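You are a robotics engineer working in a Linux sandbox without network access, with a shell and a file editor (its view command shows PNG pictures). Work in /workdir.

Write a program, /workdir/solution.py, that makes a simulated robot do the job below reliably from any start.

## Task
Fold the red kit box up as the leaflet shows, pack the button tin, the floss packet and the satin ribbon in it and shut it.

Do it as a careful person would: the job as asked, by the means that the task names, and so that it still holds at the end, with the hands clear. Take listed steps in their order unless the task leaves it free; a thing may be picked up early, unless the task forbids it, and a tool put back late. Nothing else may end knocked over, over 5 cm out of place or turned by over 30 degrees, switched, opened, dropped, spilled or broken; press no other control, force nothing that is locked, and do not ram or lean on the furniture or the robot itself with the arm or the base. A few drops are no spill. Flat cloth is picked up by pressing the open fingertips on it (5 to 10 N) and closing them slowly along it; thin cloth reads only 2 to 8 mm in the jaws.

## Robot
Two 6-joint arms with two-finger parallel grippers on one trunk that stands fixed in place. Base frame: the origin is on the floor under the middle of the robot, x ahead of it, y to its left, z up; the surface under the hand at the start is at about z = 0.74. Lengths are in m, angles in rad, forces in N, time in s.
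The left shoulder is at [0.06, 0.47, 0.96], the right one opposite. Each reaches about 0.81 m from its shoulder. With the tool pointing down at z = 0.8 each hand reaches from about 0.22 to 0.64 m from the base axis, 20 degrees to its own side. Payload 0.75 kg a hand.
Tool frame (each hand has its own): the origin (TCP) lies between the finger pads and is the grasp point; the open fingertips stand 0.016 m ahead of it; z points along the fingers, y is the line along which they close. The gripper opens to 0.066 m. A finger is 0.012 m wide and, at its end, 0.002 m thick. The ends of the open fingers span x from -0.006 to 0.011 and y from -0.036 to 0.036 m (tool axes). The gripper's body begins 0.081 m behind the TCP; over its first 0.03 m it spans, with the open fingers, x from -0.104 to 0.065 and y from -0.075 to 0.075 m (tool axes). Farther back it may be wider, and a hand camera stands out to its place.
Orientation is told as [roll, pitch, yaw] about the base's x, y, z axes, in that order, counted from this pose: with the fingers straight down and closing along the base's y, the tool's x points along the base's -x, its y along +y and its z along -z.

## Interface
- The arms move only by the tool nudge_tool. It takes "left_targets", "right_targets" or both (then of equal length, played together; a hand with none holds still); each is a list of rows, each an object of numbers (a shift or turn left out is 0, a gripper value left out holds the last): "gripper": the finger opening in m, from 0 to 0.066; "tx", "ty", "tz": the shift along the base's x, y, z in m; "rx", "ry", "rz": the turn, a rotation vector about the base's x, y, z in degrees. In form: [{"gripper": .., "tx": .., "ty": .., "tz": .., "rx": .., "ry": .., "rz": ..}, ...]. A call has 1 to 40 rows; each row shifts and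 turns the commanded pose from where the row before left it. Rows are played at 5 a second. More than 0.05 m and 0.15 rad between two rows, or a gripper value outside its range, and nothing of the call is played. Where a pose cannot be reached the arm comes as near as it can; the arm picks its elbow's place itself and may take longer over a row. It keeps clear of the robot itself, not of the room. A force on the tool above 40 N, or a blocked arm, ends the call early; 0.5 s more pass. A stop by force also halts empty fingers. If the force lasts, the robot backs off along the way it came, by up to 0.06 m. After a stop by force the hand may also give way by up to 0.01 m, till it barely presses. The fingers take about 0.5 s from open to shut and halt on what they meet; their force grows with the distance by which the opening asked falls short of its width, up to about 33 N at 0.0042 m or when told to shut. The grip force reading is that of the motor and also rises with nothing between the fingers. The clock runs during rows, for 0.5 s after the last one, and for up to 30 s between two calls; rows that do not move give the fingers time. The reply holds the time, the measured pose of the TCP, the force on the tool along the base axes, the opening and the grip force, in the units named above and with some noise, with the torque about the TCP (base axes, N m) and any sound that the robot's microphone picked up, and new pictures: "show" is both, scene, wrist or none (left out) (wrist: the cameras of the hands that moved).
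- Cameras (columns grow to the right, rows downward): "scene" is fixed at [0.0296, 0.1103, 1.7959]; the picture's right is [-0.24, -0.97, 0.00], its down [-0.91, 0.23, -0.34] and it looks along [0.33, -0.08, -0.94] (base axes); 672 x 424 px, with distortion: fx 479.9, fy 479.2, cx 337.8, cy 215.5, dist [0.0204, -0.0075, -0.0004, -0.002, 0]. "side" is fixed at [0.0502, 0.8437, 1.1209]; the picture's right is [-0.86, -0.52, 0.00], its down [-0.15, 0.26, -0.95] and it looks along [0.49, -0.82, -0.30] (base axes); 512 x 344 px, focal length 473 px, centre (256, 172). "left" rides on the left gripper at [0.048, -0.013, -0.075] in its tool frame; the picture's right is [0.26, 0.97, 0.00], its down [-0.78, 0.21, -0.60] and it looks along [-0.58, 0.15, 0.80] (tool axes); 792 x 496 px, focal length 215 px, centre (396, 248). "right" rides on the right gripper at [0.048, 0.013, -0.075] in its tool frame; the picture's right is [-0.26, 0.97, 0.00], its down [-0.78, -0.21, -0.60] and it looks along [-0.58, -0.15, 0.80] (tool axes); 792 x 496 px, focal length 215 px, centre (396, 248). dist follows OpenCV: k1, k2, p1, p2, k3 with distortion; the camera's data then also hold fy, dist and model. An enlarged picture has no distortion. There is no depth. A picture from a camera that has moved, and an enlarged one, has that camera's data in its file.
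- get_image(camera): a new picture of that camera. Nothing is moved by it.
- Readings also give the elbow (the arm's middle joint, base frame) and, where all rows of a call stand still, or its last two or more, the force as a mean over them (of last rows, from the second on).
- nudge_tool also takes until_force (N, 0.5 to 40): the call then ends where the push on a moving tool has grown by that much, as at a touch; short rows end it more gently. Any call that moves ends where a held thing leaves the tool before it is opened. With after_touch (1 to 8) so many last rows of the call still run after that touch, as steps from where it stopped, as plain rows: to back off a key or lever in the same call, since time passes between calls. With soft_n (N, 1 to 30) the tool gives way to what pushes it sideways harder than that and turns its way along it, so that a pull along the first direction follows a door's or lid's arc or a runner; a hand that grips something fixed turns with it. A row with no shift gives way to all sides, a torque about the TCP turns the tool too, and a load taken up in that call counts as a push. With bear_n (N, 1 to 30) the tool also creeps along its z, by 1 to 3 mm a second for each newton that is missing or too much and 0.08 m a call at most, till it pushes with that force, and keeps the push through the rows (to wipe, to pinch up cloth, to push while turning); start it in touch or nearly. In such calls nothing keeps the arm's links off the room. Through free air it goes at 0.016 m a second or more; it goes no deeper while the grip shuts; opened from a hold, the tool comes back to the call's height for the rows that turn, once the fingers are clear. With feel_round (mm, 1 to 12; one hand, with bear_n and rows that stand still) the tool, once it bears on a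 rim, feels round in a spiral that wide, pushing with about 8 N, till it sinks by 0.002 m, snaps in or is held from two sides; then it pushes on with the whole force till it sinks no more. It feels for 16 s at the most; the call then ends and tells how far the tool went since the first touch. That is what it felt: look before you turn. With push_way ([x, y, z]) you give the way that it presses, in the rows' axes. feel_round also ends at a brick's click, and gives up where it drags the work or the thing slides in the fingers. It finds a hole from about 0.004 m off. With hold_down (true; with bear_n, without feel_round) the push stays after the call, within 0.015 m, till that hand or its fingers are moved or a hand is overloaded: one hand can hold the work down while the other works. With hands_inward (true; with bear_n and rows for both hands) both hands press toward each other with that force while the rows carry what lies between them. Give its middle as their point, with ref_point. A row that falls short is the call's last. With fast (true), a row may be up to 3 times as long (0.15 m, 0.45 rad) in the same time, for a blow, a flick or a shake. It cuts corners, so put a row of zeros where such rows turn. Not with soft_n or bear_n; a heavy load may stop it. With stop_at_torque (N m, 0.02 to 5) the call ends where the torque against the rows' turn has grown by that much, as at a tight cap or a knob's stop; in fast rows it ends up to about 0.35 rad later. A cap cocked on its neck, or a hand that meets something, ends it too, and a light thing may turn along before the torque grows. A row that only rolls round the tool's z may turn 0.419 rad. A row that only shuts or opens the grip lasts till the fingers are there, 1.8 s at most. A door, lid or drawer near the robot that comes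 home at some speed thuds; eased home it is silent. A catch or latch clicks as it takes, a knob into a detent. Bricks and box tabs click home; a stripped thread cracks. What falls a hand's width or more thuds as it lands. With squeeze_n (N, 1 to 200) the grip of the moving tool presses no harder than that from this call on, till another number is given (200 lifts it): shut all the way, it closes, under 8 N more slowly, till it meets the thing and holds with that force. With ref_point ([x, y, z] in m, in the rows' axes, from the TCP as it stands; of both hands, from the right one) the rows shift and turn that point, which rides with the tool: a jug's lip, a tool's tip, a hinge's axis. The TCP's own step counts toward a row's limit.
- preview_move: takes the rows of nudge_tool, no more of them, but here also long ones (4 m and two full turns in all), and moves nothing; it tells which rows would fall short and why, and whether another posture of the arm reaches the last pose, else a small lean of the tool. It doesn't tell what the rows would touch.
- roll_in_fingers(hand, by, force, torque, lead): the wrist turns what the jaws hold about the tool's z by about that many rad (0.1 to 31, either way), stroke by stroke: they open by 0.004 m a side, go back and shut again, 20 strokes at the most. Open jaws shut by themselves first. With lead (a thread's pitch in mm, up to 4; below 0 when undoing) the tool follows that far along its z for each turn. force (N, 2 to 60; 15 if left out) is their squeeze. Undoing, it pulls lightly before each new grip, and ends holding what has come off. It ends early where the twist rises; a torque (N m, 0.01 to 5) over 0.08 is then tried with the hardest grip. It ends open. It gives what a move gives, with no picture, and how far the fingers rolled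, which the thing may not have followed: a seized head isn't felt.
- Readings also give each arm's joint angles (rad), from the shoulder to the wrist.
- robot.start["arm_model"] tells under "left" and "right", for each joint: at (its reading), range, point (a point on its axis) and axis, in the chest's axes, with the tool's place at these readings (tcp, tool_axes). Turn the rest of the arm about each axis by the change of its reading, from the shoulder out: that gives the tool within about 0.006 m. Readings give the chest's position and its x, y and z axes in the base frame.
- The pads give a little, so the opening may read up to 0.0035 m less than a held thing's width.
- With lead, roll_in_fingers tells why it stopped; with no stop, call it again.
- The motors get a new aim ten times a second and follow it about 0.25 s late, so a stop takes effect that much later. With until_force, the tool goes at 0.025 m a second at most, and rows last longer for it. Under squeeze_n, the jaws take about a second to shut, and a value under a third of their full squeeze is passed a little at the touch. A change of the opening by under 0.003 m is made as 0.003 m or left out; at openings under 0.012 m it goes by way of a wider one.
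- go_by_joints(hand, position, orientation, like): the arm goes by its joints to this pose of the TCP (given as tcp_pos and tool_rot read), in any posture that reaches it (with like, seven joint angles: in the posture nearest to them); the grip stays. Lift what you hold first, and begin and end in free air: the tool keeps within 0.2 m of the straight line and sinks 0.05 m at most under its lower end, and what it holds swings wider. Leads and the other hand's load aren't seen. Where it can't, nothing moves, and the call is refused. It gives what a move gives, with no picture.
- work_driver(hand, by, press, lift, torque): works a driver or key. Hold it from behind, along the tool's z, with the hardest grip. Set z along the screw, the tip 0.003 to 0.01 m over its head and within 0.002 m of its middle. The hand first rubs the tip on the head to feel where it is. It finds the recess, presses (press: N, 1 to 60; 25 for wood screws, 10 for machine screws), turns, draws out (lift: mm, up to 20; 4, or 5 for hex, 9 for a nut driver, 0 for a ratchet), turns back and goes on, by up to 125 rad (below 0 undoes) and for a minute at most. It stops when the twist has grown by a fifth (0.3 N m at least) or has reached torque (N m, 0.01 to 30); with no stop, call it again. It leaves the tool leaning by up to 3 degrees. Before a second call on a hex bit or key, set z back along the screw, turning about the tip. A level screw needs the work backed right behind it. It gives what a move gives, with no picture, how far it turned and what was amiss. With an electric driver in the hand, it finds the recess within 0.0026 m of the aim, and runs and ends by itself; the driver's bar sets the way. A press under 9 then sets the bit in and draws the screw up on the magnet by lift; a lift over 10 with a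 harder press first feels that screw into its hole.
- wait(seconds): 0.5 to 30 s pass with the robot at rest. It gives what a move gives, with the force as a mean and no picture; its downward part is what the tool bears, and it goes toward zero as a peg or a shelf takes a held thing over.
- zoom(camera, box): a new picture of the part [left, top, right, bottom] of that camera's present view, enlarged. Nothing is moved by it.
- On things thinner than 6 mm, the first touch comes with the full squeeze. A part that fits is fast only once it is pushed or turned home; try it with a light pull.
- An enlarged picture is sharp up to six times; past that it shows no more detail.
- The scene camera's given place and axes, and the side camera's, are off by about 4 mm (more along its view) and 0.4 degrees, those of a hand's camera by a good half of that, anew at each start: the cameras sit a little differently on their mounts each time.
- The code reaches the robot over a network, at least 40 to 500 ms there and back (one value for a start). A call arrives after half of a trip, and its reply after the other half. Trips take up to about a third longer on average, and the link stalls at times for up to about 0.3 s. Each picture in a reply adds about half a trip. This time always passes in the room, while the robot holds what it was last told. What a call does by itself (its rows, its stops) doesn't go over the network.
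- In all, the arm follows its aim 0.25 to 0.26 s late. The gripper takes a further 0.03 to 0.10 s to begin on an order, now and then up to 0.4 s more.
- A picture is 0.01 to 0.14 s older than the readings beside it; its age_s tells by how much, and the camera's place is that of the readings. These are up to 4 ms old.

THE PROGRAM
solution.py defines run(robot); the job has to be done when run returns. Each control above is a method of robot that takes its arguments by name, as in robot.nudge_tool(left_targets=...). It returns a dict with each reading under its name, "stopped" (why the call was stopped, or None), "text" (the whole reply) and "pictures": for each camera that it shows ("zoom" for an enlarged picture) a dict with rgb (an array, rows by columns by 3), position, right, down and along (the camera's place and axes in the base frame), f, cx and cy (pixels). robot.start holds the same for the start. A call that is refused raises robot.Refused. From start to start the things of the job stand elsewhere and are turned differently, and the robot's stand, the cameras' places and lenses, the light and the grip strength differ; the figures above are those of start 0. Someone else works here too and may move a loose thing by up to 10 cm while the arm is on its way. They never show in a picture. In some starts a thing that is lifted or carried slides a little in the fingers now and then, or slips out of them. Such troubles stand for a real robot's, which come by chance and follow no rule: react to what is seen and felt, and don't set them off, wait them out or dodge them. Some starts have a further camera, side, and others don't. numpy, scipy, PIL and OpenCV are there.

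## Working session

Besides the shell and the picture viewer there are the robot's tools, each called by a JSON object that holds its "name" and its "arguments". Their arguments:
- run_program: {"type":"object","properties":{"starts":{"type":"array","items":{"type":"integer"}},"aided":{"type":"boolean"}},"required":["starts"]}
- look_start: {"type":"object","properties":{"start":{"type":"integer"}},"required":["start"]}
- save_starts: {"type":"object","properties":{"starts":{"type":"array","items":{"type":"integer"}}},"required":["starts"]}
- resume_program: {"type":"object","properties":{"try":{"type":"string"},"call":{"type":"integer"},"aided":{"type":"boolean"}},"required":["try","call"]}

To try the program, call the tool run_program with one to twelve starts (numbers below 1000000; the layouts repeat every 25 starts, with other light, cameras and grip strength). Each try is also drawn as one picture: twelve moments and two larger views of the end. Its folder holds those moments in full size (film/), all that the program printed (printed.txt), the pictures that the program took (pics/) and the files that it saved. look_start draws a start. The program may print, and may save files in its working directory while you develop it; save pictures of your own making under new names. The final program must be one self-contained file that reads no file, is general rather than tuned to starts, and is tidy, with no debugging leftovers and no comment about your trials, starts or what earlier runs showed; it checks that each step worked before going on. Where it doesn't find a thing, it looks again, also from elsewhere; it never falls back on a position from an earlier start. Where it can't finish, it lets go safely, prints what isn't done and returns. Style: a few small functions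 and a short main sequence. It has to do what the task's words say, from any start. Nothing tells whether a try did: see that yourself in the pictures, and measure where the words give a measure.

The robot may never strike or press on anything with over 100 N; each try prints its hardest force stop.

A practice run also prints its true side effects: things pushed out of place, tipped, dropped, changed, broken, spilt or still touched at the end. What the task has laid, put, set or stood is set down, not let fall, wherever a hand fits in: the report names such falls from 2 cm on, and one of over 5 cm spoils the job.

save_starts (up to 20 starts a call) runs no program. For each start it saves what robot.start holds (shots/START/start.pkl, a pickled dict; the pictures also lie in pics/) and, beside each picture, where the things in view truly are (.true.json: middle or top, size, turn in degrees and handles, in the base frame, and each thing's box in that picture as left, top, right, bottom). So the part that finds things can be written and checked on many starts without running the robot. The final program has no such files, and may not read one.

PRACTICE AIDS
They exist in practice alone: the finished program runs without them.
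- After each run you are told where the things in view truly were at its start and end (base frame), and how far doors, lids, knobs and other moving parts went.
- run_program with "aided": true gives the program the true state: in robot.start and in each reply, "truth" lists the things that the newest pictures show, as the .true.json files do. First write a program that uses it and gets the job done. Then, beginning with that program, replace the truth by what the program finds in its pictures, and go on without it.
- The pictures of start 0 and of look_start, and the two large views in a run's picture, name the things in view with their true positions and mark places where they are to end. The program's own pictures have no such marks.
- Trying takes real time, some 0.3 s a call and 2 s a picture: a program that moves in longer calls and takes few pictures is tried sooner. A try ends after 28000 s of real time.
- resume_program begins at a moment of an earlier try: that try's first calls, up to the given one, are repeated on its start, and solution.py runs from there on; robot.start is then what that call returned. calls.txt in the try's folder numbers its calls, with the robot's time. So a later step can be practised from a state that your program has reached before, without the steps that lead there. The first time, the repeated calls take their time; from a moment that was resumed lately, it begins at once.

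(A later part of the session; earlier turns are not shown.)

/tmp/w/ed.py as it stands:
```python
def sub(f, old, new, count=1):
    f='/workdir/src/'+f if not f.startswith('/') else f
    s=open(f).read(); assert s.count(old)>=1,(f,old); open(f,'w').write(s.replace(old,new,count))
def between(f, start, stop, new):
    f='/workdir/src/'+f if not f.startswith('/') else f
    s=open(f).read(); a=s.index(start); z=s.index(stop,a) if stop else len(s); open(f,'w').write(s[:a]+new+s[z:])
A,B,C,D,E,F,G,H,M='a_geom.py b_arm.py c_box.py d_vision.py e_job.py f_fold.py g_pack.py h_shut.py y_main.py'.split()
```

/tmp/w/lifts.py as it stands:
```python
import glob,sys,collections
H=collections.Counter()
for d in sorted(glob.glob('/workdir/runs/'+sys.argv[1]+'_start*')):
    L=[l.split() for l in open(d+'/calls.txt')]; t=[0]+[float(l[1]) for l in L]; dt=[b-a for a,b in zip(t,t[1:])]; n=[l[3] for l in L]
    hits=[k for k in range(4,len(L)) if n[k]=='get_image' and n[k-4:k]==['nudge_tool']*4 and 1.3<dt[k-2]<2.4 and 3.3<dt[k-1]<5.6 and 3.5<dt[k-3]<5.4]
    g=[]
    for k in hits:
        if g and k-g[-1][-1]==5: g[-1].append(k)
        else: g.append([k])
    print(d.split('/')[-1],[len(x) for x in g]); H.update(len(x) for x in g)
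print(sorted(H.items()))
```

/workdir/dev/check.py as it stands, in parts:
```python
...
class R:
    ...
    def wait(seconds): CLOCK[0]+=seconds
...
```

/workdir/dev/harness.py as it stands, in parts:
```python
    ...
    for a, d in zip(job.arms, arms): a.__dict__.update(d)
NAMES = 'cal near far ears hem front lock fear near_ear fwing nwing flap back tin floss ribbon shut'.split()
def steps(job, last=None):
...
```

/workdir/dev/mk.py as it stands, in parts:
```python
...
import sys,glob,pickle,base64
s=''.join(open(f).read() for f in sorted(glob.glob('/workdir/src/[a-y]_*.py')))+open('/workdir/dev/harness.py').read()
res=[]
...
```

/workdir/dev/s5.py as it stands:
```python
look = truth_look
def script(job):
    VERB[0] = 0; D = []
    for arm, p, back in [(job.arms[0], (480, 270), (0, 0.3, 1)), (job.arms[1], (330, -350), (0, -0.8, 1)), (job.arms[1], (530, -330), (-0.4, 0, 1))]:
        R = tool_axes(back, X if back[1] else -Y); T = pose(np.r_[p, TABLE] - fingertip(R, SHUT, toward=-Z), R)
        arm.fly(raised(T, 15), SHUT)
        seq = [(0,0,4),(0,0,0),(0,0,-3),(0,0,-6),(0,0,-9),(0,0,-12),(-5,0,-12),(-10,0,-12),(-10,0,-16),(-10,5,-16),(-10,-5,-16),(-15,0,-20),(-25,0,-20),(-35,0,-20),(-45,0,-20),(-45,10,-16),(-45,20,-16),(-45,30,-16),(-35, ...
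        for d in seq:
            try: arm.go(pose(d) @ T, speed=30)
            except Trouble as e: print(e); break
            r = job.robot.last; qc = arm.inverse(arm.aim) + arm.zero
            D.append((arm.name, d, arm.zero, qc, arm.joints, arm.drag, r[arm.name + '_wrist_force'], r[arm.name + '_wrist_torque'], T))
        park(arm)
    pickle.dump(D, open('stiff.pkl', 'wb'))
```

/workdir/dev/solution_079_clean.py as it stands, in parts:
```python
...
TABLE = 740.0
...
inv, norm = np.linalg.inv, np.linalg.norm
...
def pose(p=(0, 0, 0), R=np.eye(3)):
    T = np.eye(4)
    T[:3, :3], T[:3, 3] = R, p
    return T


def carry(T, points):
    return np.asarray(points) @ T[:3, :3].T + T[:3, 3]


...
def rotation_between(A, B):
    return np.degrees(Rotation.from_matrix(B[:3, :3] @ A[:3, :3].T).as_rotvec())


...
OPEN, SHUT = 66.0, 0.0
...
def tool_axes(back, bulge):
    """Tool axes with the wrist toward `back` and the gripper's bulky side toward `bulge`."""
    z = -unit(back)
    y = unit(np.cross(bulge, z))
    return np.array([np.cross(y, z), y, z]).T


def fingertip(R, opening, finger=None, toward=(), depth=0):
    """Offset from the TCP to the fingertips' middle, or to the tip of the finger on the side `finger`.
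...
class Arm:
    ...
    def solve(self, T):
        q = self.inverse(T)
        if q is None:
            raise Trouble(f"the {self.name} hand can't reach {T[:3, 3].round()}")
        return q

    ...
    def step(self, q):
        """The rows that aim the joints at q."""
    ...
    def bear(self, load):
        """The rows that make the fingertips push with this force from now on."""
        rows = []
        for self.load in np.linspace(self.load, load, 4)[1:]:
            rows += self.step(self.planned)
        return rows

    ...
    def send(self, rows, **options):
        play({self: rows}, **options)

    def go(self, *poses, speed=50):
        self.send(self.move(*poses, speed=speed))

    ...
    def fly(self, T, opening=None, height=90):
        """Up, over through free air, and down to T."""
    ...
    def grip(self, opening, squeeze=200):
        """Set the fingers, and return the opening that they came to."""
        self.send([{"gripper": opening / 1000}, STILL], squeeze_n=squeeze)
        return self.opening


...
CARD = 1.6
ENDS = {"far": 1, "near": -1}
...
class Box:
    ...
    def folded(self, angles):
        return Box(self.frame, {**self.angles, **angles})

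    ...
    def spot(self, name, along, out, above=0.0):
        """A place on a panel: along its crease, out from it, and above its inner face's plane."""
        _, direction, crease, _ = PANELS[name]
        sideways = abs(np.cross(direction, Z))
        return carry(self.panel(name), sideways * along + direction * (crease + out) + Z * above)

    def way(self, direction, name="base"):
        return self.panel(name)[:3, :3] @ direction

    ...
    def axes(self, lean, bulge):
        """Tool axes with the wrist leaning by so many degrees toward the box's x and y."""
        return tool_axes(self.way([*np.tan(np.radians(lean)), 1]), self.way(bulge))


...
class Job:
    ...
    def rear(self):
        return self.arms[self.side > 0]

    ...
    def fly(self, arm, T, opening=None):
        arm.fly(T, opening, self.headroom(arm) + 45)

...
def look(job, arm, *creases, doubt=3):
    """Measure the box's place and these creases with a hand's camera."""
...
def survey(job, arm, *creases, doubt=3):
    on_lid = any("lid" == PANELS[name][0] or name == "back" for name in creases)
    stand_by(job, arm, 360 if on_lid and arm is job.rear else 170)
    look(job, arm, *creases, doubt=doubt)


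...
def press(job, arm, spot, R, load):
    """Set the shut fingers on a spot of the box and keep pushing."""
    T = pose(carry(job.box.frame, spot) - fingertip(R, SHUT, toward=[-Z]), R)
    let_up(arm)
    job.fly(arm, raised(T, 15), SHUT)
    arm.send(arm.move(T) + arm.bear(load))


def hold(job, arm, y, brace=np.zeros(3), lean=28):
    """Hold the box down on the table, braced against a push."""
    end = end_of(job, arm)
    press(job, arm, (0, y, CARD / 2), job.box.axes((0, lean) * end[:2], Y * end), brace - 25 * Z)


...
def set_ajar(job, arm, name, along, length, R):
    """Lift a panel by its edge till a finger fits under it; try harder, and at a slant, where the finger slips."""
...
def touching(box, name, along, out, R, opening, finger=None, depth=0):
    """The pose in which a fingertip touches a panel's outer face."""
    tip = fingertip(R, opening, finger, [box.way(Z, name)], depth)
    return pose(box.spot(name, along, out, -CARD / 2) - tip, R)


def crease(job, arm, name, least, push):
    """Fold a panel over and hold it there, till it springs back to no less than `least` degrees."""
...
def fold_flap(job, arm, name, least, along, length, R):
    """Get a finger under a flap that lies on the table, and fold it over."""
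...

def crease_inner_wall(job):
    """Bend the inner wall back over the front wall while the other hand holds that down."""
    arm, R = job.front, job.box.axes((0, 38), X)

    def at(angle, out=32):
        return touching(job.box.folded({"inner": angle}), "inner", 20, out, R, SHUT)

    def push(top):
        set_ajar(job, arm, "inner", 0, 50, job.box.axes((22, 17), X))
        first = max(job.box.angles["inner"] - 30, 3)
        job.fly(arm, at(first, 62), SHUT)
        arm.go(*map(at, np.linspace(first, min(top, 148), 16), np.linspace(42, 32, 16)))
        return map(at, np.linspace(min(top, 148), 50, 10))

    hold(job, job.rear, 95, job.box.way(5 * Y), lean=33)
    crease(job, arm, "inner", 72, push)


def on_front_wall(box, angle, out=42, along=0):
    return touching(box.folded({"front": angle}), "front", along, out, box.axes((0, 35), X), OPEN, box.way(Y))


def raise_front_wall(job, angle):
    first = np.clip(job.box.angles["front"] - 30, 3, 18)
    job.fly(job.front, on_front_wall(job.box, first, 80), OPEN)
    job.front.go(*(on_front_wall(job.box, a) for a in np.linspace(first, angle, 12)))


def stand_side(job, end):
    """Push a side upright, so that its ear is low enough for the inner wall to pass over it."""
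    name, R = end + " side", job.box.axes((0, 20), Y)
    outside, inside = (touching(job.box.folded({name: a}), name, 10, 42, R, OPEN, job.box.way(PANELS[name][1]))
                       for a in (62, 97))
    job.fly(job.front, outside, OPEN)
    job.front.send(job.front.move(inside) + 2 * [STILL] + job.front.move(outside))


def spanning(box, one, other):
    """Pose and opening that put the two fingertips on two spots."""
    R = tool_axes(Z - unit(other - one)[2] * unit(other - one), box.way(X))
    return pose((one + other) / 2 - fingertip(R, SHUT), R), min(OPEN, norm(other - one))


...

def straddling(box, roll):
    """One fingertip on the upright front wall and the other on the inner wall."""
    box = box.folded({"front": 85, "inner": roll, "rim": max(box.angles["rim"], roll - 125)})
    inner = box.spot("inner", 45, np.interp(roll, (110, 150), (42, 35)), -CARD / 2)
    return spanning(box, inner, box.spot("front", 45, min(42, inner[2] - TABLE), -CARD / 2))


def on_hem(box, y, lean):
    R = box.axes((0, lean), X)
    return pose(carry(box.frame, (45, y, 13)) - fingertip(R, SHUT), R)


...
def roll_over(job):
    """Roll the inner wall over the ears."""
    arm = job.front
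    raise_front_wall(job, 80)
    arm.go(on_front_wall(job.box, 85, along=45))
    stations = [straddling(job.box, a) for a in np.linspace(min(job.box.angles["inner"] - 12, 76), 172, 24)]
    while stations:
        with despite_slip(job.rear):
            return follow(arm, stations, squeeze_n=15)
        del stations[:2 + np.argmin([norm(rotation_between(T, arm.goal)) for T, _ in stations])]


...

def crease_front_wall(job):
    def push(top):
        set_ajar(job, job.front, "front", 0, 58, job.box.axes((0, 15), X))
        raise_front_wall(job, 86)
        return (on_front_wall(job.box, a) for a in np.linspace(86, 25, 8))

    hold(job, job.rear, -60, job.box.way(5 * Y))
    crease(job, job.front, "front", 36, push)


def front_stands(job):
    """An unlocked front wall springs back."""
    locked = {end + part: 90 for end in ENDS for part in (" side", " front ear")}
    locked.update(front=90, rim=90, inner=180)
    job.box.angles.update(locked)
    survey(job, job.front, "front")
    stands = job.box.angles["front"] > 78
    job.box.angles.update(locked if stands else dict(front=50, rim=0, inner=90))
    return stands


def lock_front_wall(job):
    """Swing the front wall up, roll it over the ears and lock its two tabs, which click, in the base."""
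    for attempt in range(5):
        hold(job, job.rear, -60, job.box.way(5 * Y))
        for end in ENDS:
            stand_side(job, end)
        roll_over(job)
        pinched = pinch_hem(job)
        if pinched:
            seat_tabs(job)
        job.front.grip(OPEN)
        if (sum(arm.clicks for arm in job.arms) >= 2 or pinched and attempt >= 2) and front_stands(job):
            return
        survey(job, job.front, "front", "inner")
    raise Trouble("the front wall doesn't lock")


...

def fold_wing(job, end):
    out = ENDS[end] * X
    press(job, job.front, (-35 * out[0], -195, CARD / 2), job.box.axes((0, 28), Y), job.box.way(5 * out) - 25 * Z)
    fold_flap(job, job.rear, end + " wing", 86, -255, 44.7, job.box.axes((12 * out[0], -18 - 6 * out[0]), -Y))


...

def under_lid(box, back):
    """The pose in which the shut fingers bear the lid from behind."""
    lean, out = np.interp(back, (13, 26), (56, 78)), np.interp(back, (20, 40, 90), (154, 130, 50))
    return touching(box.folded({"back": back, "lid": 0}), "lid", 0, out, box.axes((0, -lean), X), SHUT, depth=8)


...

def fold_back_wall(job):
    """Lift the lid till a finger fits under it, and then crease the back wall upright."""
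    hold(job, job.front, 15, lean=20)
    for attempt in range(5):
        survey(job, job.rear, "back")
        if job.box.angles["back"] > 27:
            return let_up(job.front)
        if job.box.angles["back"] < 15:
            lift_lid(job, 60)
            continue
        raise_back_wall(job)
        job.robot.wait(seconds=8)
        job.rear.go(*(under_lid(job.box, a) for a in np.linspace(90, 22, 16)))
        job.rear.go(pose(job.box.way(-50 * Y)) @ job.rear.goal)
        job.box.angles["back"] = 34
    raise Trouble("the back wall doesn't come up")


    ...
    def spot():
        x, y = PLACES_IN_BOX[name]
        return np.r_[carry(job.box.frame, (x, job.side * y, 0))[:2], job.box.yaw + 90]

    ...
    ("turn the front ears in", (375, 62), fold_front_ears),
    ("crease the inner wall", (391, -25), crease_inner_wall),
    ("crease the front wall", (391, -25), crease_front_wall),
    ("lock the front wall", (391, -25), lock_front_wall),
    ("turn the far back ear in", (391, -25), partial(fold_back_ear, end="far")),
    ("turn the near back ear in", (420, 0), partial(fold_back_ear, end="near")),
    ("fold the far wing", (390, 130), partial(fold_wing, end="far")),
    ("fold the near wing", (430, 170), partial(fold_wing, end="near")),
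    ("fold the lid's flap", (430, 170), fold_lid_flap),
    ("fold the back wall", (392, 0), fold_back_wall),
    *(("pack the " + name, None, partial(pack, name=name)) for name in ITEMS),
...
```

View /tmp/w/ends.png

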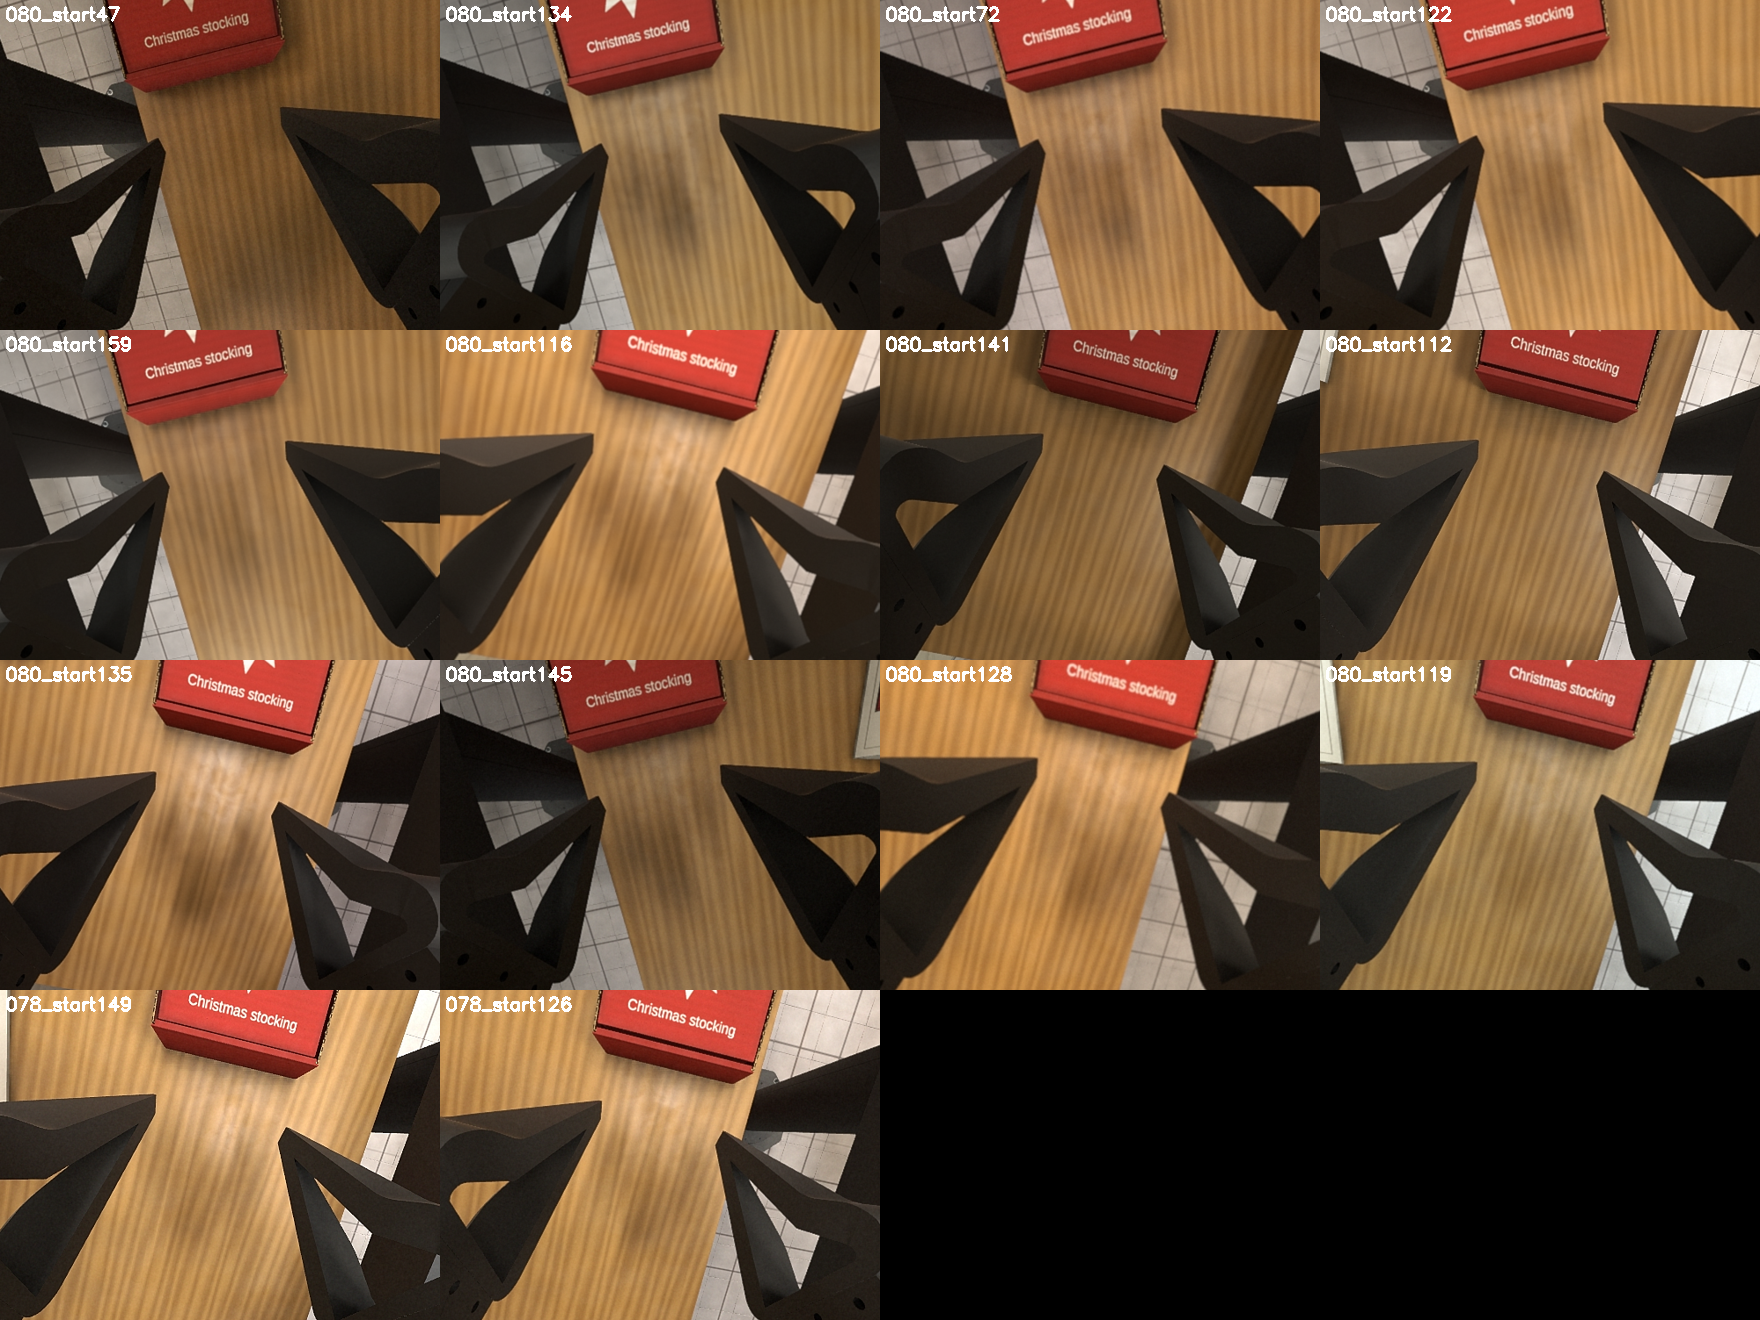

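View /workdir/runs/080_start119/film.png

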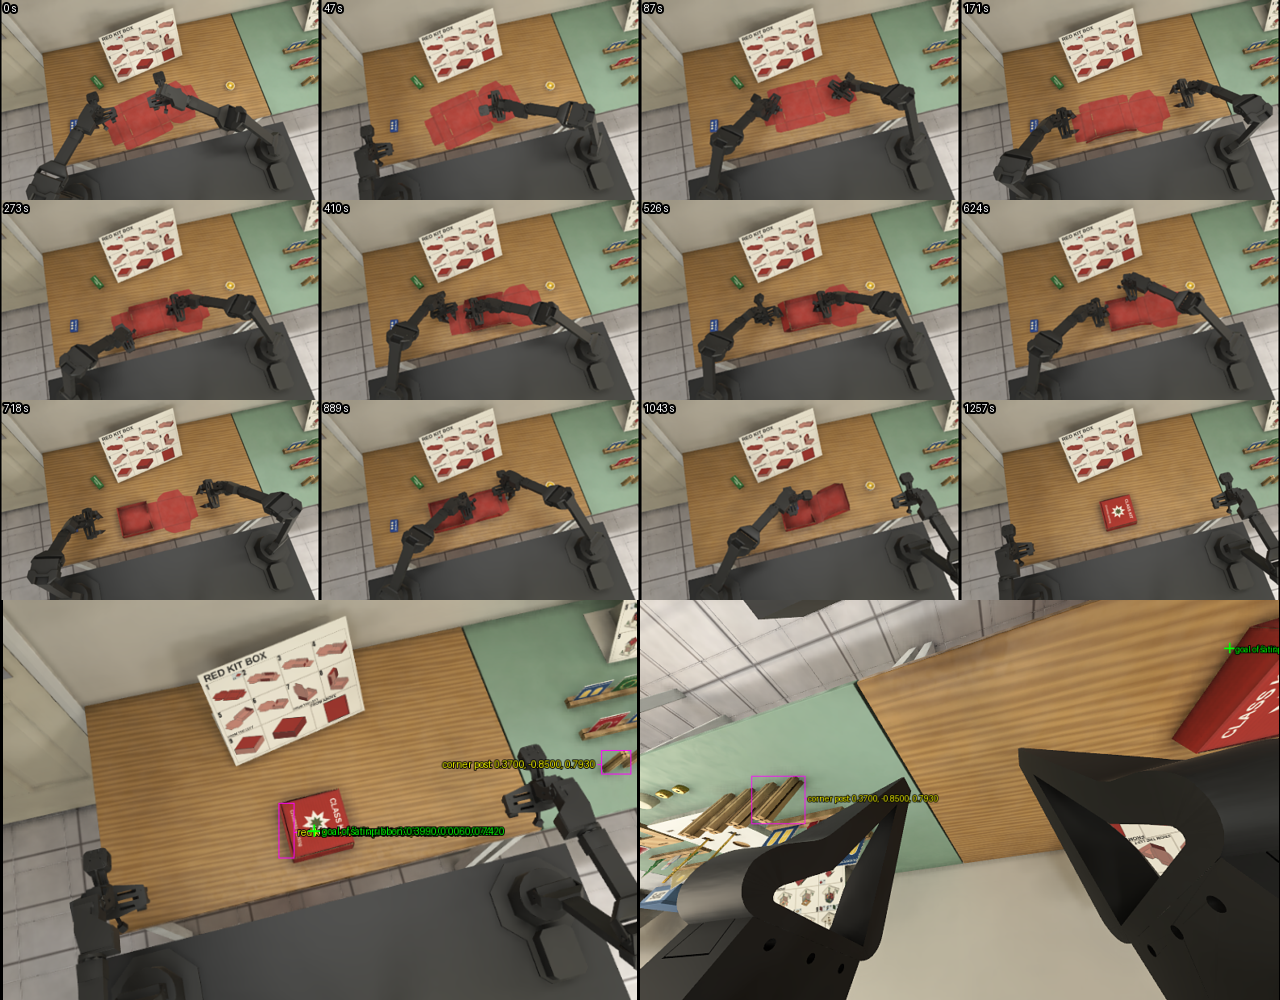

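```bash
cd /workdir; python3 /tmp/w/lifts.py 080; cat runs/080_start*/printed.txt | sort | uniq -c; cmp solution.py runs/080_start119/solution.py && echo same; grep -hv "s nudge_tool$\|s get_image$\|s wait$" runs/080_start*/calls.txt | head; ls -t /tmp/w/*leaf* dev/*leaf* 2>/dev/null; find . -name "*zoom*.png" | head
```

```text
080_start112 [1, 1, 2, 1, 1, 1, 1, 2]
080_start116 [1, 1, 5, 1, 1, 1, 2]
080_start119 [1, 1, 5, 1, 1, 1, 1, 2]
080_start122 [3, 1, 5, 1, 1, 1, 2]
080_start128 [1, 1, 5, 1, 1, 1, 2]
080_start134 [3, 1, 5, 1, 1, 1, 1, 2]
080_start135 [1, 1, 5, 1, 1, 1, 1, 1]
080_start141 [1, 1, 3, 1, 1, 1, 2]
080_start145 [2, 1, 2, 1, 1, 1, 1, 1]
080_start159 [2, 1, 5, 1, 1, 1, 2]
080_start47 [2, 1, 7, 1, 1, 1, 5]
080_start72 [2, 1, 5, 1, 1, 1, 1, 1]
[(1, 63), (2, 14), (3, 3), (5, 9), (7, 1)]
     12 The box is folded, packed and shut.
same
./runs/002_start0/pics/004_zoom.png
./runs/002_start0/pics/005_zoom.png
./runs/002_start0/pics/001_zoom.png
./runs/002_start0/pics/006_zoom.png
./runs/002_start0/pics/003_zoom.png
./runs/002_start0/pics/002_zoom.png
```

View /workdir/runs/002_start0/pics/001_zoom.png

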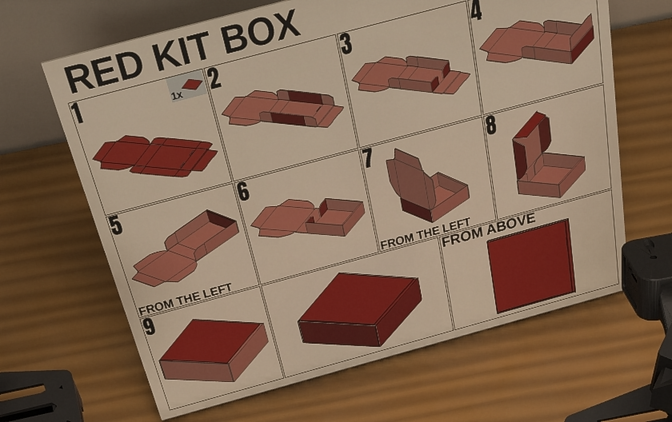

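```bash
cd /workdir; cat src/c_box.py; ls /tmp/w/*.png | head -100 | xargs -n1 basename | tr '\n' ' '; ls dev *.md 2>/dev/null | tr '\n' ' '
```

```text
# ----------------------------------------------------------------- the box
# Box axes: x toward the far side, y toward the front wall, z up, origin in the
# middle of the base. With the lid on the left, that frame is a mirror image.

CARD = 1.6
ENDS = {"far": 1, "near": -1}


def mirrored(outline):
    return [(-x, y) for x, y in reversed(outline)]


def both_halves(outline):
    return outline + mirrored(outline)


def box_panels():
    """name: (parent, direction away from the crease, place of the crease, flat outline)"""
    panels = {
        "base": (None, Y, 0, both_halves([(81, -84.6), (81, 84.6)])),
        "front": ("base", Y, 84.6, both_halves([(81.7, 84.6), (81.7, 136.6)])),
        "rim": ("front", Y, 136.6, both_halves([(78.5, 136.6), (78.5, 141.5)])),
        "inner": ("rim", Y, 141.5, both_halves([(78.5, 141.5), (75.4, 191.5), (62.4, 191.5),
                                                (59.8, 193.6), (29, 193.6), (26.5, 191.5)])),
        "back": ("base", -Y, 84.6, both_halves([(80.8, -136.4), (80.8, -84.6)])),
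        "lid": ("back", -Y, 136.4, both_halves([(77.6, -298.5), (77.6, -136.4)])),
        "flap": ("lid", -Y, 298.5, both_halves([(61.3, -343.3), (73.5, -298.5)])),
    }
    side = [(81, -82.2), (133, -82.2), (133, 82.2), (81, 82.2)]
    front_ear = [(131.3, 82.2), (131.3, 122.5), (121, 141.8), (83.4, 141.8), (83.4, 82.2)]
    back_ear = [(83.5, -82.2), (83.5, -138.9), (121.4, -138.9), (131.3, -119.5), (131.3, -82.2)]
    wing = [(77.6, -294.3), (122.3, -276.3), (122.3, -190.7), (113.3, -173.2), (104, -158.9),
            (95, -149.2), (85.5, -143), (77.6, -141.5)]
    for end, out, shape in (("far", X, list), ("near", -X, mirrored)):
        panels[end + " side"] = ("base", out, 81, shape(side))
        panels[end + " front ear"] = (end + " side", Y, 82.2, shape(front_ear))
        panels[end + " back ear"] = (end + " side", -Y, 82.2, shape(back_ear))
        panels[end + " wing"] = ("lid", out, 77.6, shape(wing))
    return panels


PANELS = box_panels()
SLOT = [(26.3, 78), (26.3, 82), (63.3, 82), (63.3, 78)]
SLOTS = [SLOT, mirrored(SLOT)]


class Box:
    """Where the box lies, and how far each crease is folded; the inner wall's angle includes the rim's."""

    def __init__(self, frame, angles=None):
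        self.frame = frame
        self.angles = dict(angles or dict.fromkeys(PANELS, 0.0))

    @property
    def yaw(self):
        return np.degrees(np.arctan2(self.frame[1, 0], self.frame[0, 0]))

    def folded(self, angles):
        return Box(self.frame, {**self.angles, **angles})

    def panel(self, name):
        """The transform from the flat blank to where this panel is now."""
        parent, out, crease, _ = PANELS[name]
        if parent is None:
            return self.frame
        angle = self.angles[name] - (self.angles["rim"] if name == "inner" else 0)
        return self.panel(parent) @ turn(np.cross(out, Z), angle, out * crease)

    def spot(self, name, along, out, above=0.0):
        """A place on a panel: along its crease, out from it, and above its inner face's plane."""
        _, direction, crease, _ = PANELS[name]
        sideways = abs(np.cross(direction, Z))
        return carry(self.panel(name), sideways * along + direction * (crease + out) + Z * above)

    def way(self, direction, name="base"):
        return self.panel(name)[:3, :3] @ direction

    def slope(self, name):
        """How steeply a panel rises from its crease."""
        return np.degrees(np.arcsin(self.way(PANELS[name][1], name)[2]))

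    @property
    def top(self):
        """The height of the highest corner over the table."""
        return max(carry(self.panel(name), np.pad(panel[3], ((0, 0), (0, 1))))[:, 2].max()
                   for name, panel in PANELS.items()) - TABLE

    def axes(self, lean, bulge):
        """Tool axes with the wrist leaning by so many degrees toward the box's x and y."""
        return tool_axes(self.way([*np.tan(np.radians(lean)), 1]), self.way(bulge))


def lying_at(x, y, yaw, hand_side):
    """Frame of a box whose front wall faces the left (+1) or the right (-1) arm."""
    return pose((x, y, TABLE + CARD / 2), about_z(np.radians(yaw)) @ np.diag([1, hand_side, 1]))

d69.png end068.png ends.png m.png m1.png obs1.png obs2.png slip24.png t103.png t108.png t47.png t91.png t96.png NOTES.md  dev: afresh.py all.py b.py check.py common.py drop.py e1.py e2.py e3.py e4.py e5.py e6.py harness.py kin.py lib0.py lib1.py lift.py looks.py mk.py mont.py off.py p.sh post.py q.sh r61.py r63.py r65.py r71.py r72.py replay.py s1.py s10.py s11.py s12.py s2.py s3.py s4.py s5.py s6.py s7.py s8.py s9.py show.sh solution_059.py solution_067_clean.py solution_073_clean.py solution_074_clean.py solution_078_clean.py solution_079_clean.py tolock.py vis0.py 
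```

```bash
cd /workdir; cp -r src dev/src_079
cat > /tmp/w/e3.py <<'EOF'
exec(open('/tmp/w/ed.py').read())
between(F,'def crease_inner_wall(','def stand_side(','''def fold_front_wall(job):
    """Lift the wall's outer half, the inner wall, till a finger fits under it, and swing both up against the ears."""
    arm, R = job.front, job.box.axes((0, 38), X)

    def at(front, inner, out):
        return touching(job.box.folded({"front": front, "inner": inner}), "inner", 20, out, R, SHUT)

    def push(top):
        if job.box.slope("inner") <= 6:
            hold(job, job.rear, 95, job.box.way(5 * Y), lean=33)
            set_ajar(job, arm, "inner", 0, 50, job.box.axes((22, 17), X))
        hold(job, job.rear, -60, job.box.way(5 * Y))
        first, upright = max(job.box.angles["front"] - 30, 0), (86, 35, 35)
        job.fly(arm, at(first, 3, 62), SHUT)
        arm.go(*(at(*shape) for shape in np.linspace((first, 3, 42), upright, 16)))
        job.box.angles["inner"] = 25
        return (at(*shape) for shape in np.linspace(upright, (25, 15, 35), 8))

    crease(job, arm, "front", 36, push)


''')
between(F,'def straddling(','def on_hem(','''def straddling(box, front, roll):
    """One fingertip on the inner wall; the other trails it till it comes to lie on the upright front wall."""
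    box = box.folded({"front": front, "inner": roll, "rim": max(box.angles["rim"], roll - 125)})
    inner = box.spot("inner", 45, np.interp(roll, (110, 150), (42, 35)), -CARD / 2)
    outer = box.spot("front", 45, min(42, inner[2] - TABLE), -CARD / 2)
    return spanning(box, inner, outer if front > 84 and roll > 76 else inner + box.way((0, 40, -29)))


''')
sub(F,'''    """Roll the inner wall over the ears."""
    arm = job.front
    raise_front_wall(job, 80)
    arm.go(on_front_wall(job.box, 85, along=45))
    stations = [straddling(job.box, a) for a in np.linspace(min(job.box.angles["inner"] - 12, 76), 172, 24)]
''','''    """Push the front wall upright again and roll the inner wall over the ears."""
    arm, front, roll = job.front, max(job.box.angles["front"] - 22, 15), np.clip(job.box.angles["inner"] - 8, 15, 90)
    stations = [straddling(job.box, a, roll) for a in np.arange(front, 84, 5)]
    stations += [straddling(job.box, 85, a) for a in np.arange(172, roll, -4.5)[::-1]]
    job.fly(arm, *stations[0])
''')
sub(F,'''np.argmin([norm(rotation_between(T, arm.goal)) for T, _ in stations])''','''np.argmin([norm(carry(T - arm.goal, -50 * Z)) for T, _ in stations])''')
between(F,'def crease_front_wall(','def front_stands(','')
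sub(F,'''"""Swing the front wall up, roll it over the ears and lock''','''"""Roll the front wall over the ears and lock''')
between(F,'def fold_wing(','def under_lid(','''def on_flap(box, back, slope):
    """The pose that grips the lid's flap, which rises at this slope."""
    box = box.folded({"back": back, "lid": 0, "flap": slope - back})
    R = tool_axes(box.way(-Y, "flap"), box.way(X))
    return pose(box.spot("flap", 0, 22) - fingertip(R, SHUT), R)


def swing_lid(job, start, stop):
    """Swing the lid by its flap, pulled taut so that only the back wall's crease gives."""
    arm, rows = job.rear, []
    for back, slope in np.linspace(start, stop, 2 + int(abs(stop[0] - start[0]) / 3.5)):
        arm.load = job.box.folded({"back": back}).way(-4 * Y, "back")
        rows += arm.step(arm.solve(on_flap(job.box, back, slope)))
    arm.send(rows)
    job.box.angles["back"] = stop[0]


def leave_flap(arm):
    arm.send(arm.bear(0 * Z))
    arm.grip(36)
    arm.go(arm.goal @ pose(-60 * Z))


def hold_lid_down(job):
    press(job, job.front, (0, -160, CARD / 2), job.box.axes((0, 26), Y), job.box.way(-5 * Y) - 25 * Z)


def fold_back_wall(job):
    """Lift the flap's edge to get hold of it, and swing the back wall upright."""
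    arm, flat, upright = job.rear, (0, 48), (88, 74)
    hold_lid_down(job)
    survey(job, arm, "flap")
    set_ajar(job, arm, "flap", 0, 44.8, job.box.axes((16, -5), X))
    job.fly(arm, pose(job.box.way(-28 * Y)) @ on_flap(job.box, *flat), 40)
    arm.go(on_flap(job.box, *flat))
    arm.grip(SHUT, 15)
    hold(job, job.front, 15, lean=20)
    swing_lid(job, flat, upright)
    job.box.angles["flap"] = -10
    look(job, arm, "back")
    swing_lid(job, upright, flat)
    job.robot.wait(seconds=5)
    leave_flap(arm)
    job.box.angles["flap"] = 26
    survey(job, arm, "back")


def fold_wing(job, end):
    out = ENDS[end] * X
    press(job, job.front, (-35 * out[0], -195, CARD / 2), job.box.axes((0, 28), Y), job.box.way(5 * out) - 25 * Z)
    job.box.angles["back"] = 0
    fold_flap(job, job.rear, end + " wing", 86, -255, 44.7, job.box.axes((12 * out[0], -18 - 6 * out[0]), -Y))


def fold_lid_flap(job):
    hold_lid_down(job)
    fold_flap(job, job.rear, "flap", 58, 0, 44.8, job.box.axes((16, -5), X))


def lift_lid(job):
    start, top, end = ((back, min(back + job.box.angles["flap"] + 4, 132)) for back in (job.box.angles["back"], 60, 18))
    job.fly(job.rear, on_flap(job.box, *start), 40)
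    job.rear.grip(SHUT, 15)
    swing_lid(job, start, top)
    job.robot.wait(seconds=2)
    swing_lid(job, top, end)
    leave_flap(job.rear)


''')
sub(F,'''def fold_back_wall(job):
    """Lift the lid till a finger fits under it, and then crease the back wall upright."""''','''def stand_lid(job):
    """Lift the lid till a finger fits under it, and then push it upright again."""''')
sub(F,'lift_lid(job, 60)','lift_lid(job)')
between(M,'    ("crease the inner wall"','    ("lock the front wall"','''    ("fold the front wall", (391, -25), fold_front_wall),
''')
sub(M,'''    ("fold the back wall", (392, 0), fold_back_wall),''','''    ("stand the lid up", (392, 0), stand_lid),''')
sub(M,'''    ("fold the far wing"''','''    ("fold the back wall", (385, 85), fold_back_wall),
    ("fold the far wing"''')
sub('/workdir/dev/harness.py',"ears hem front lock fear near_ear fwing","ears front lock fear near_ear back7 fwing")
EOF
python3 /tmp/w/e3.py; grep -n "REST" /tmp/w/s5.py dev/check.py; for s in 1 -1; do (python3 dev/check.py $s /tmp/w/s5.py 0 0 > /tmp/w/chk$s.txt 2>&1 &) ; done; sleep 75; grep -h "FAIL\|Error" /tmp/w/chk1.txt /tmp/w/chk-1.txt; sed -n '/== fold the front wall/,/== turn the far back/p;/== fold the back wall/,/== fold the far wing/p;/== stand the lid/,/== pack the button/p' /tmp/w/chk1.txt | cut -c1-150
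```

```text
/tmp/w/s5.py:2:REST={'near side':86,'far side':86,'near front ear':75,'far front ear':75,'inner':78,'near back ear':95,'far back ear':95,'near wing':92,'far wing':92,'flap':66,'front':47}
== fold the front wall
fly<fly<stand_by<survey                F n 3 q2<0.36 q4 0.6 q5 0.60..0.60 q6 1.7 |  |
fly<fly<press<hold                     L n17 q2<0.93 q4 0.7 q5 0.65..0.82 q6 2.2 | table 41 hand 43 | fing far front ear 17
press<hold<push<crease                 L n 7 q2<0.96 q4 0.6 q5 0.63..0.65 q6 2.1 | table 26 hand 55 | body far side 20 fing far front ear 15
fly<fly<lift_edge<set_ajar             F n20 q2<0.73 q4 0.6 q5 0.60..1.25 q6 1.7 | hand 42 |
lift_edge<set_ajar<push<crease         F n18 q2<0.79 q4 0.5 q5 1.11..1.12 q6 0.2 | table 51 hand 24 |
lift_edge<set_ajar<push<crease         F n19 q2<0.79 q4 0.5 q5 1.12..1.18 q6 0.3 | table 52 hand 25 |
let_up<press<hold<push                 L n 8 q2<0.96 q4 0.6 q5 0.63..0.66 q6 2.1 | table 26 hand 46 | body far side 20 fing far front ear 15
fly<fly<press<hold                     L n12 q2<0.92 q4 0.7 q5 0.56..0.76 q6 2.2 | table 46 hand 46 | fing far front ear 19
press<hold<push<crease                 L n 7 q2<0.67 q4 0.8 q5 0.54..0.55 q6 1.7 | table 38 |
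fly<fly<push<crease                    F n14 q2<0.73 q4 1.2 q5 0.64..1.23 q6 0.6 | table 28 | fing inner 14
go<push<crease<fold_front_wall         F n21 q2<0.65 q4 1.2 q5 0.63..0.68 q6 0.6 | table 27 | fing inner 2
go<crease<fold_front_wall              F n13 q2<0.59 q4 1.1 q5 0.65..0.68 q6 0.4 |  |
fly<fly<stand_by<survey                F n20 q2<0.55 q4 1.1 q5 0.65..0.76 q6 1.8 |  | fing inner 14
== lock the front wall
let_up<press<hold<lock_front_wall      L n 8 q2<0.67 q4 0.8 q5 0.54..0.57 q6 1.7 | table 38 |
fly<fly<press<hold                     L n10 q2<0.64 q4 0.7 q5 0.56..0.75 q6 1.9 | table 53 |
press<hold<lock_front_wall             L n 7 q2<0.67 q4 0.8 q5 0.54..0.55 q6 1.7 | table 38 |
fly<fly<stand_side<lock_front_wall     F n14 q2<1.01 q4 0.6 q5 0.66..1.20 q6 2.3 | hand 50 | body inner 10 fing far side 18
stand_side<lock_front_wall             F n12 q2<1.01 q4 0.3 q5 0.96..1.03 q6 2.3 | hand 46 | body inner 10 fing far side 1
fly<fly<stand_side<lock_front_wall     F n14 q2<1.01 q4 0.3 q5 0.69..1.19 q6 2.4 | hand 42 | body inner 10 fing near side 18
stand_side<lock_front_wall             F n12 q2<0.73 q4 0.3 q5 0.69..0.75 q6 2.4 | hand 43 | body inner 10 fing near side 1
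fly<fly<roll_over<lock_front_wall      F n28 q2<0.70 q4 1.0 q5 0.68..0.86 q6 2.4 | table 57 hand 56 | body inner 10 fing near side 18
follow<roll_over<lock_front_wall       F n52 q2<1.00 q4 1.0 q5 0.68..1.30 q6 0.9 | table 57 hand 46 | body inner 23 fing inner 0
pinch_hem<lock_front_wall              F n 5 q2<1.05 q4 0.0 q5 1.31..1.32 q6 0.9 | hand 38 | fing far front ear 0
pinch_hem<lock_front_wall              F n17 q2<1.01 q4 0.2 q5 0.93..1.25 q6 0.8 | hand 42 | body inner 9 fing far front ear 0
let_up<seat_tabs<lock_front_wall       L n 8 q2<0.67 q4 0.8 q5 0.54..0.57 q6 1.7 | table 38 hand 52 |
go<seat_tabs<lock_front_wall           L n 6 q2<0.61 q4 0.7 q5 0.57..0.66 q6 1.7 | hand 56 |
fly<fly<seat_tabs<lock_front_wall      L n37 q2<0.43 q4 0.7 q5 0.58..0.75 q6 1.7 |  |
seat_tabs<lock_front_wall              L n18 q2<0.88 q4 0.7 q5 0.59..1.04 q6 0.1 | hand 33 slab 53 | fing near front ear 9
seat_tabs<lock_front_wall              L n21 q2<0.87 q4 0.7 q5 0.58..1.04 q6 0.1 | hand 33 slab 53 | fing near front ear 13
fly<fly<stand_by<survey                F n21 q2<0.97 q4 0.6 q5 0.60..1.34 q6 1.7 |  | fing far side 14
== turn the far back ear in
== fold the back wall
fly<fly<press<hold_lid_down            F n14 q2<0.97 q4 0.7 q5 0.65..0.92 q6 2.4 | table 58 |
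press<hold_lid_down<fold_back_wall     F n 7 q2<1.00 q4 0.4 q5 0.77..0.79 q6 2.3 | table 43 | fing far back ear 23
fly<fly<stand_by<survey                L n 3 q2<0.20 q4 0.7 q5 0.67..0.67 q6 1.3 |  |
fly<fly<lift_edge<set_ajar             L n20 q2<0.60 q4 0.7 q5 0.67..1.18 q6 1.3 |  |
lift_edge<set_ajar<fold_back_wall      L n18 q2<0.65 q4 0.2 q5 1.00..1.01 q6 0.3 |  |
lift_edge<set_ajar<fold_back_wall      L n19 q2<0.65 q4 0.2 q5 1.01..1.08 q6 0.4 |  |
fly<fly<fold_back_wall                 L n16 q2<0.60 q4 1.3 q5 0.75..1.17 q6 0.9 | table 35 | fing flap 9
go<fold_back_wall                      L n 5 q2<0.54 q4 1.3 q5 0.72..0.75 q6 0.9 | table 35 | fing flap 1
let_up<press<hold<fold_back_wall       F n 8 q2<1.00 q4 0.4 q5 0.77..0.80 q6 2.3 | table 43 | fing far back ear 23
fly<fly<press<hold                     F n13 q2<0.97 q4 0.5 q5 0.61..0.91 q6 2.3 |  | fing rim 21
press<hold<fold_back_wall              F n 7 q2<0.65 q4 0.5 q5 0.58..0.60 q6 1.9 | table 58 | fing inner 13
swing_lid<fold_back_wall               L n27 q2<0.58 q4 1.3 q5 0.72..1.37 q6 0.9 | table 35 | fing flap 11
swing_lid<fold_back_wall               L n27 q2<0.58 q4 1.3 q5 0.72..1.37 q6 0.9 | table 35 | fing flap 1
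go<leave_flap<fold_back_wall           L n 9 q2<0.53 q4 1.3 q5 0.73..0.81 q6 0.9 | table 39 |
fly<fly<stand_by<survey                L n18 q2<0.39 q4 1.1 q5 0.67..0.84 q6 1.3 |  |
== fold the far wing
== stand the lid up
fly<fly<press<hold                     F n10 q2<0.79 q4 0.7 q5 0.61..0.87 q6 2.3 |  | fing rim 21
press<hold<stand_lid                   F n 7 q2<0.82 q4 0.4 q5 0.71..0.73 q6 2.2 | table 58 | fing inner 13
fly<fly<stand_by<survey                L n 3 q2<0.17 q4 0.7 q5 0.78..0.78 q6 1.1 |  |
fly<fly<lift_lid<stand_lid             L n20 q2<0.42 q4 0.7 q5 0.62..0.78 q6 1.1 |  | fing flap 8
swing_lid<lift_lid<stand_lid           L n19 q2<0.69 q4 0.7 q5 0.62..1.94 q6 0.9 |  | fing flap 1
swing_lid<lift_lid<stand_lid           L n14 q2<0.69 q4 0.4 q5 0.84..1.94 q6 0.9 |  | body flap 3 fing flap 1
go<leave_flap<lift_lid<stand_lid       L n 9 q2<0.25 q4 0.1 q5 0.86..1.03 q6 0.4 |  | fing flap 15
fly<fly<stand_by<survey                L n18 q2<0.15 q4 0.6 q5 0.92..1.03 q6 1.2 |  |
fly<fly<raise_back_wall<stand_lid      L n22 q2<0.59 q4 1.2 q5 0.92..1.19 q6 1.2 | table 28 |
go<raise_back_wall<stand_lid           L n30 q2<0.69 q4 1.9 q5 1.04..1.37 q6 1.2 | table 28 | body flap 1 fing flap 0
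go<stand_lid                           L n24 q2<0.69 q4 1.9 q5 1.17..1.38 q6 1.2 | table 31 | body flap 1 fing flap 0
go<stand_lid                           L n 8 q2<0.66 q4 1.4 q5 1.28..1.33 q6 1.2 | table 31 | fing flap 1
fly<fly<stand_by<survey                L n25 q2<0.66 q4 1.3 q5 1.08..1.44 q6 1.3 | table 31 |
let_up<stand_lid                       F n 8 q2<0.82 q4 0.4 q5 0.71..0.75 q6 2.2 | table 58 | fing inner 13
== pack the button tin
```

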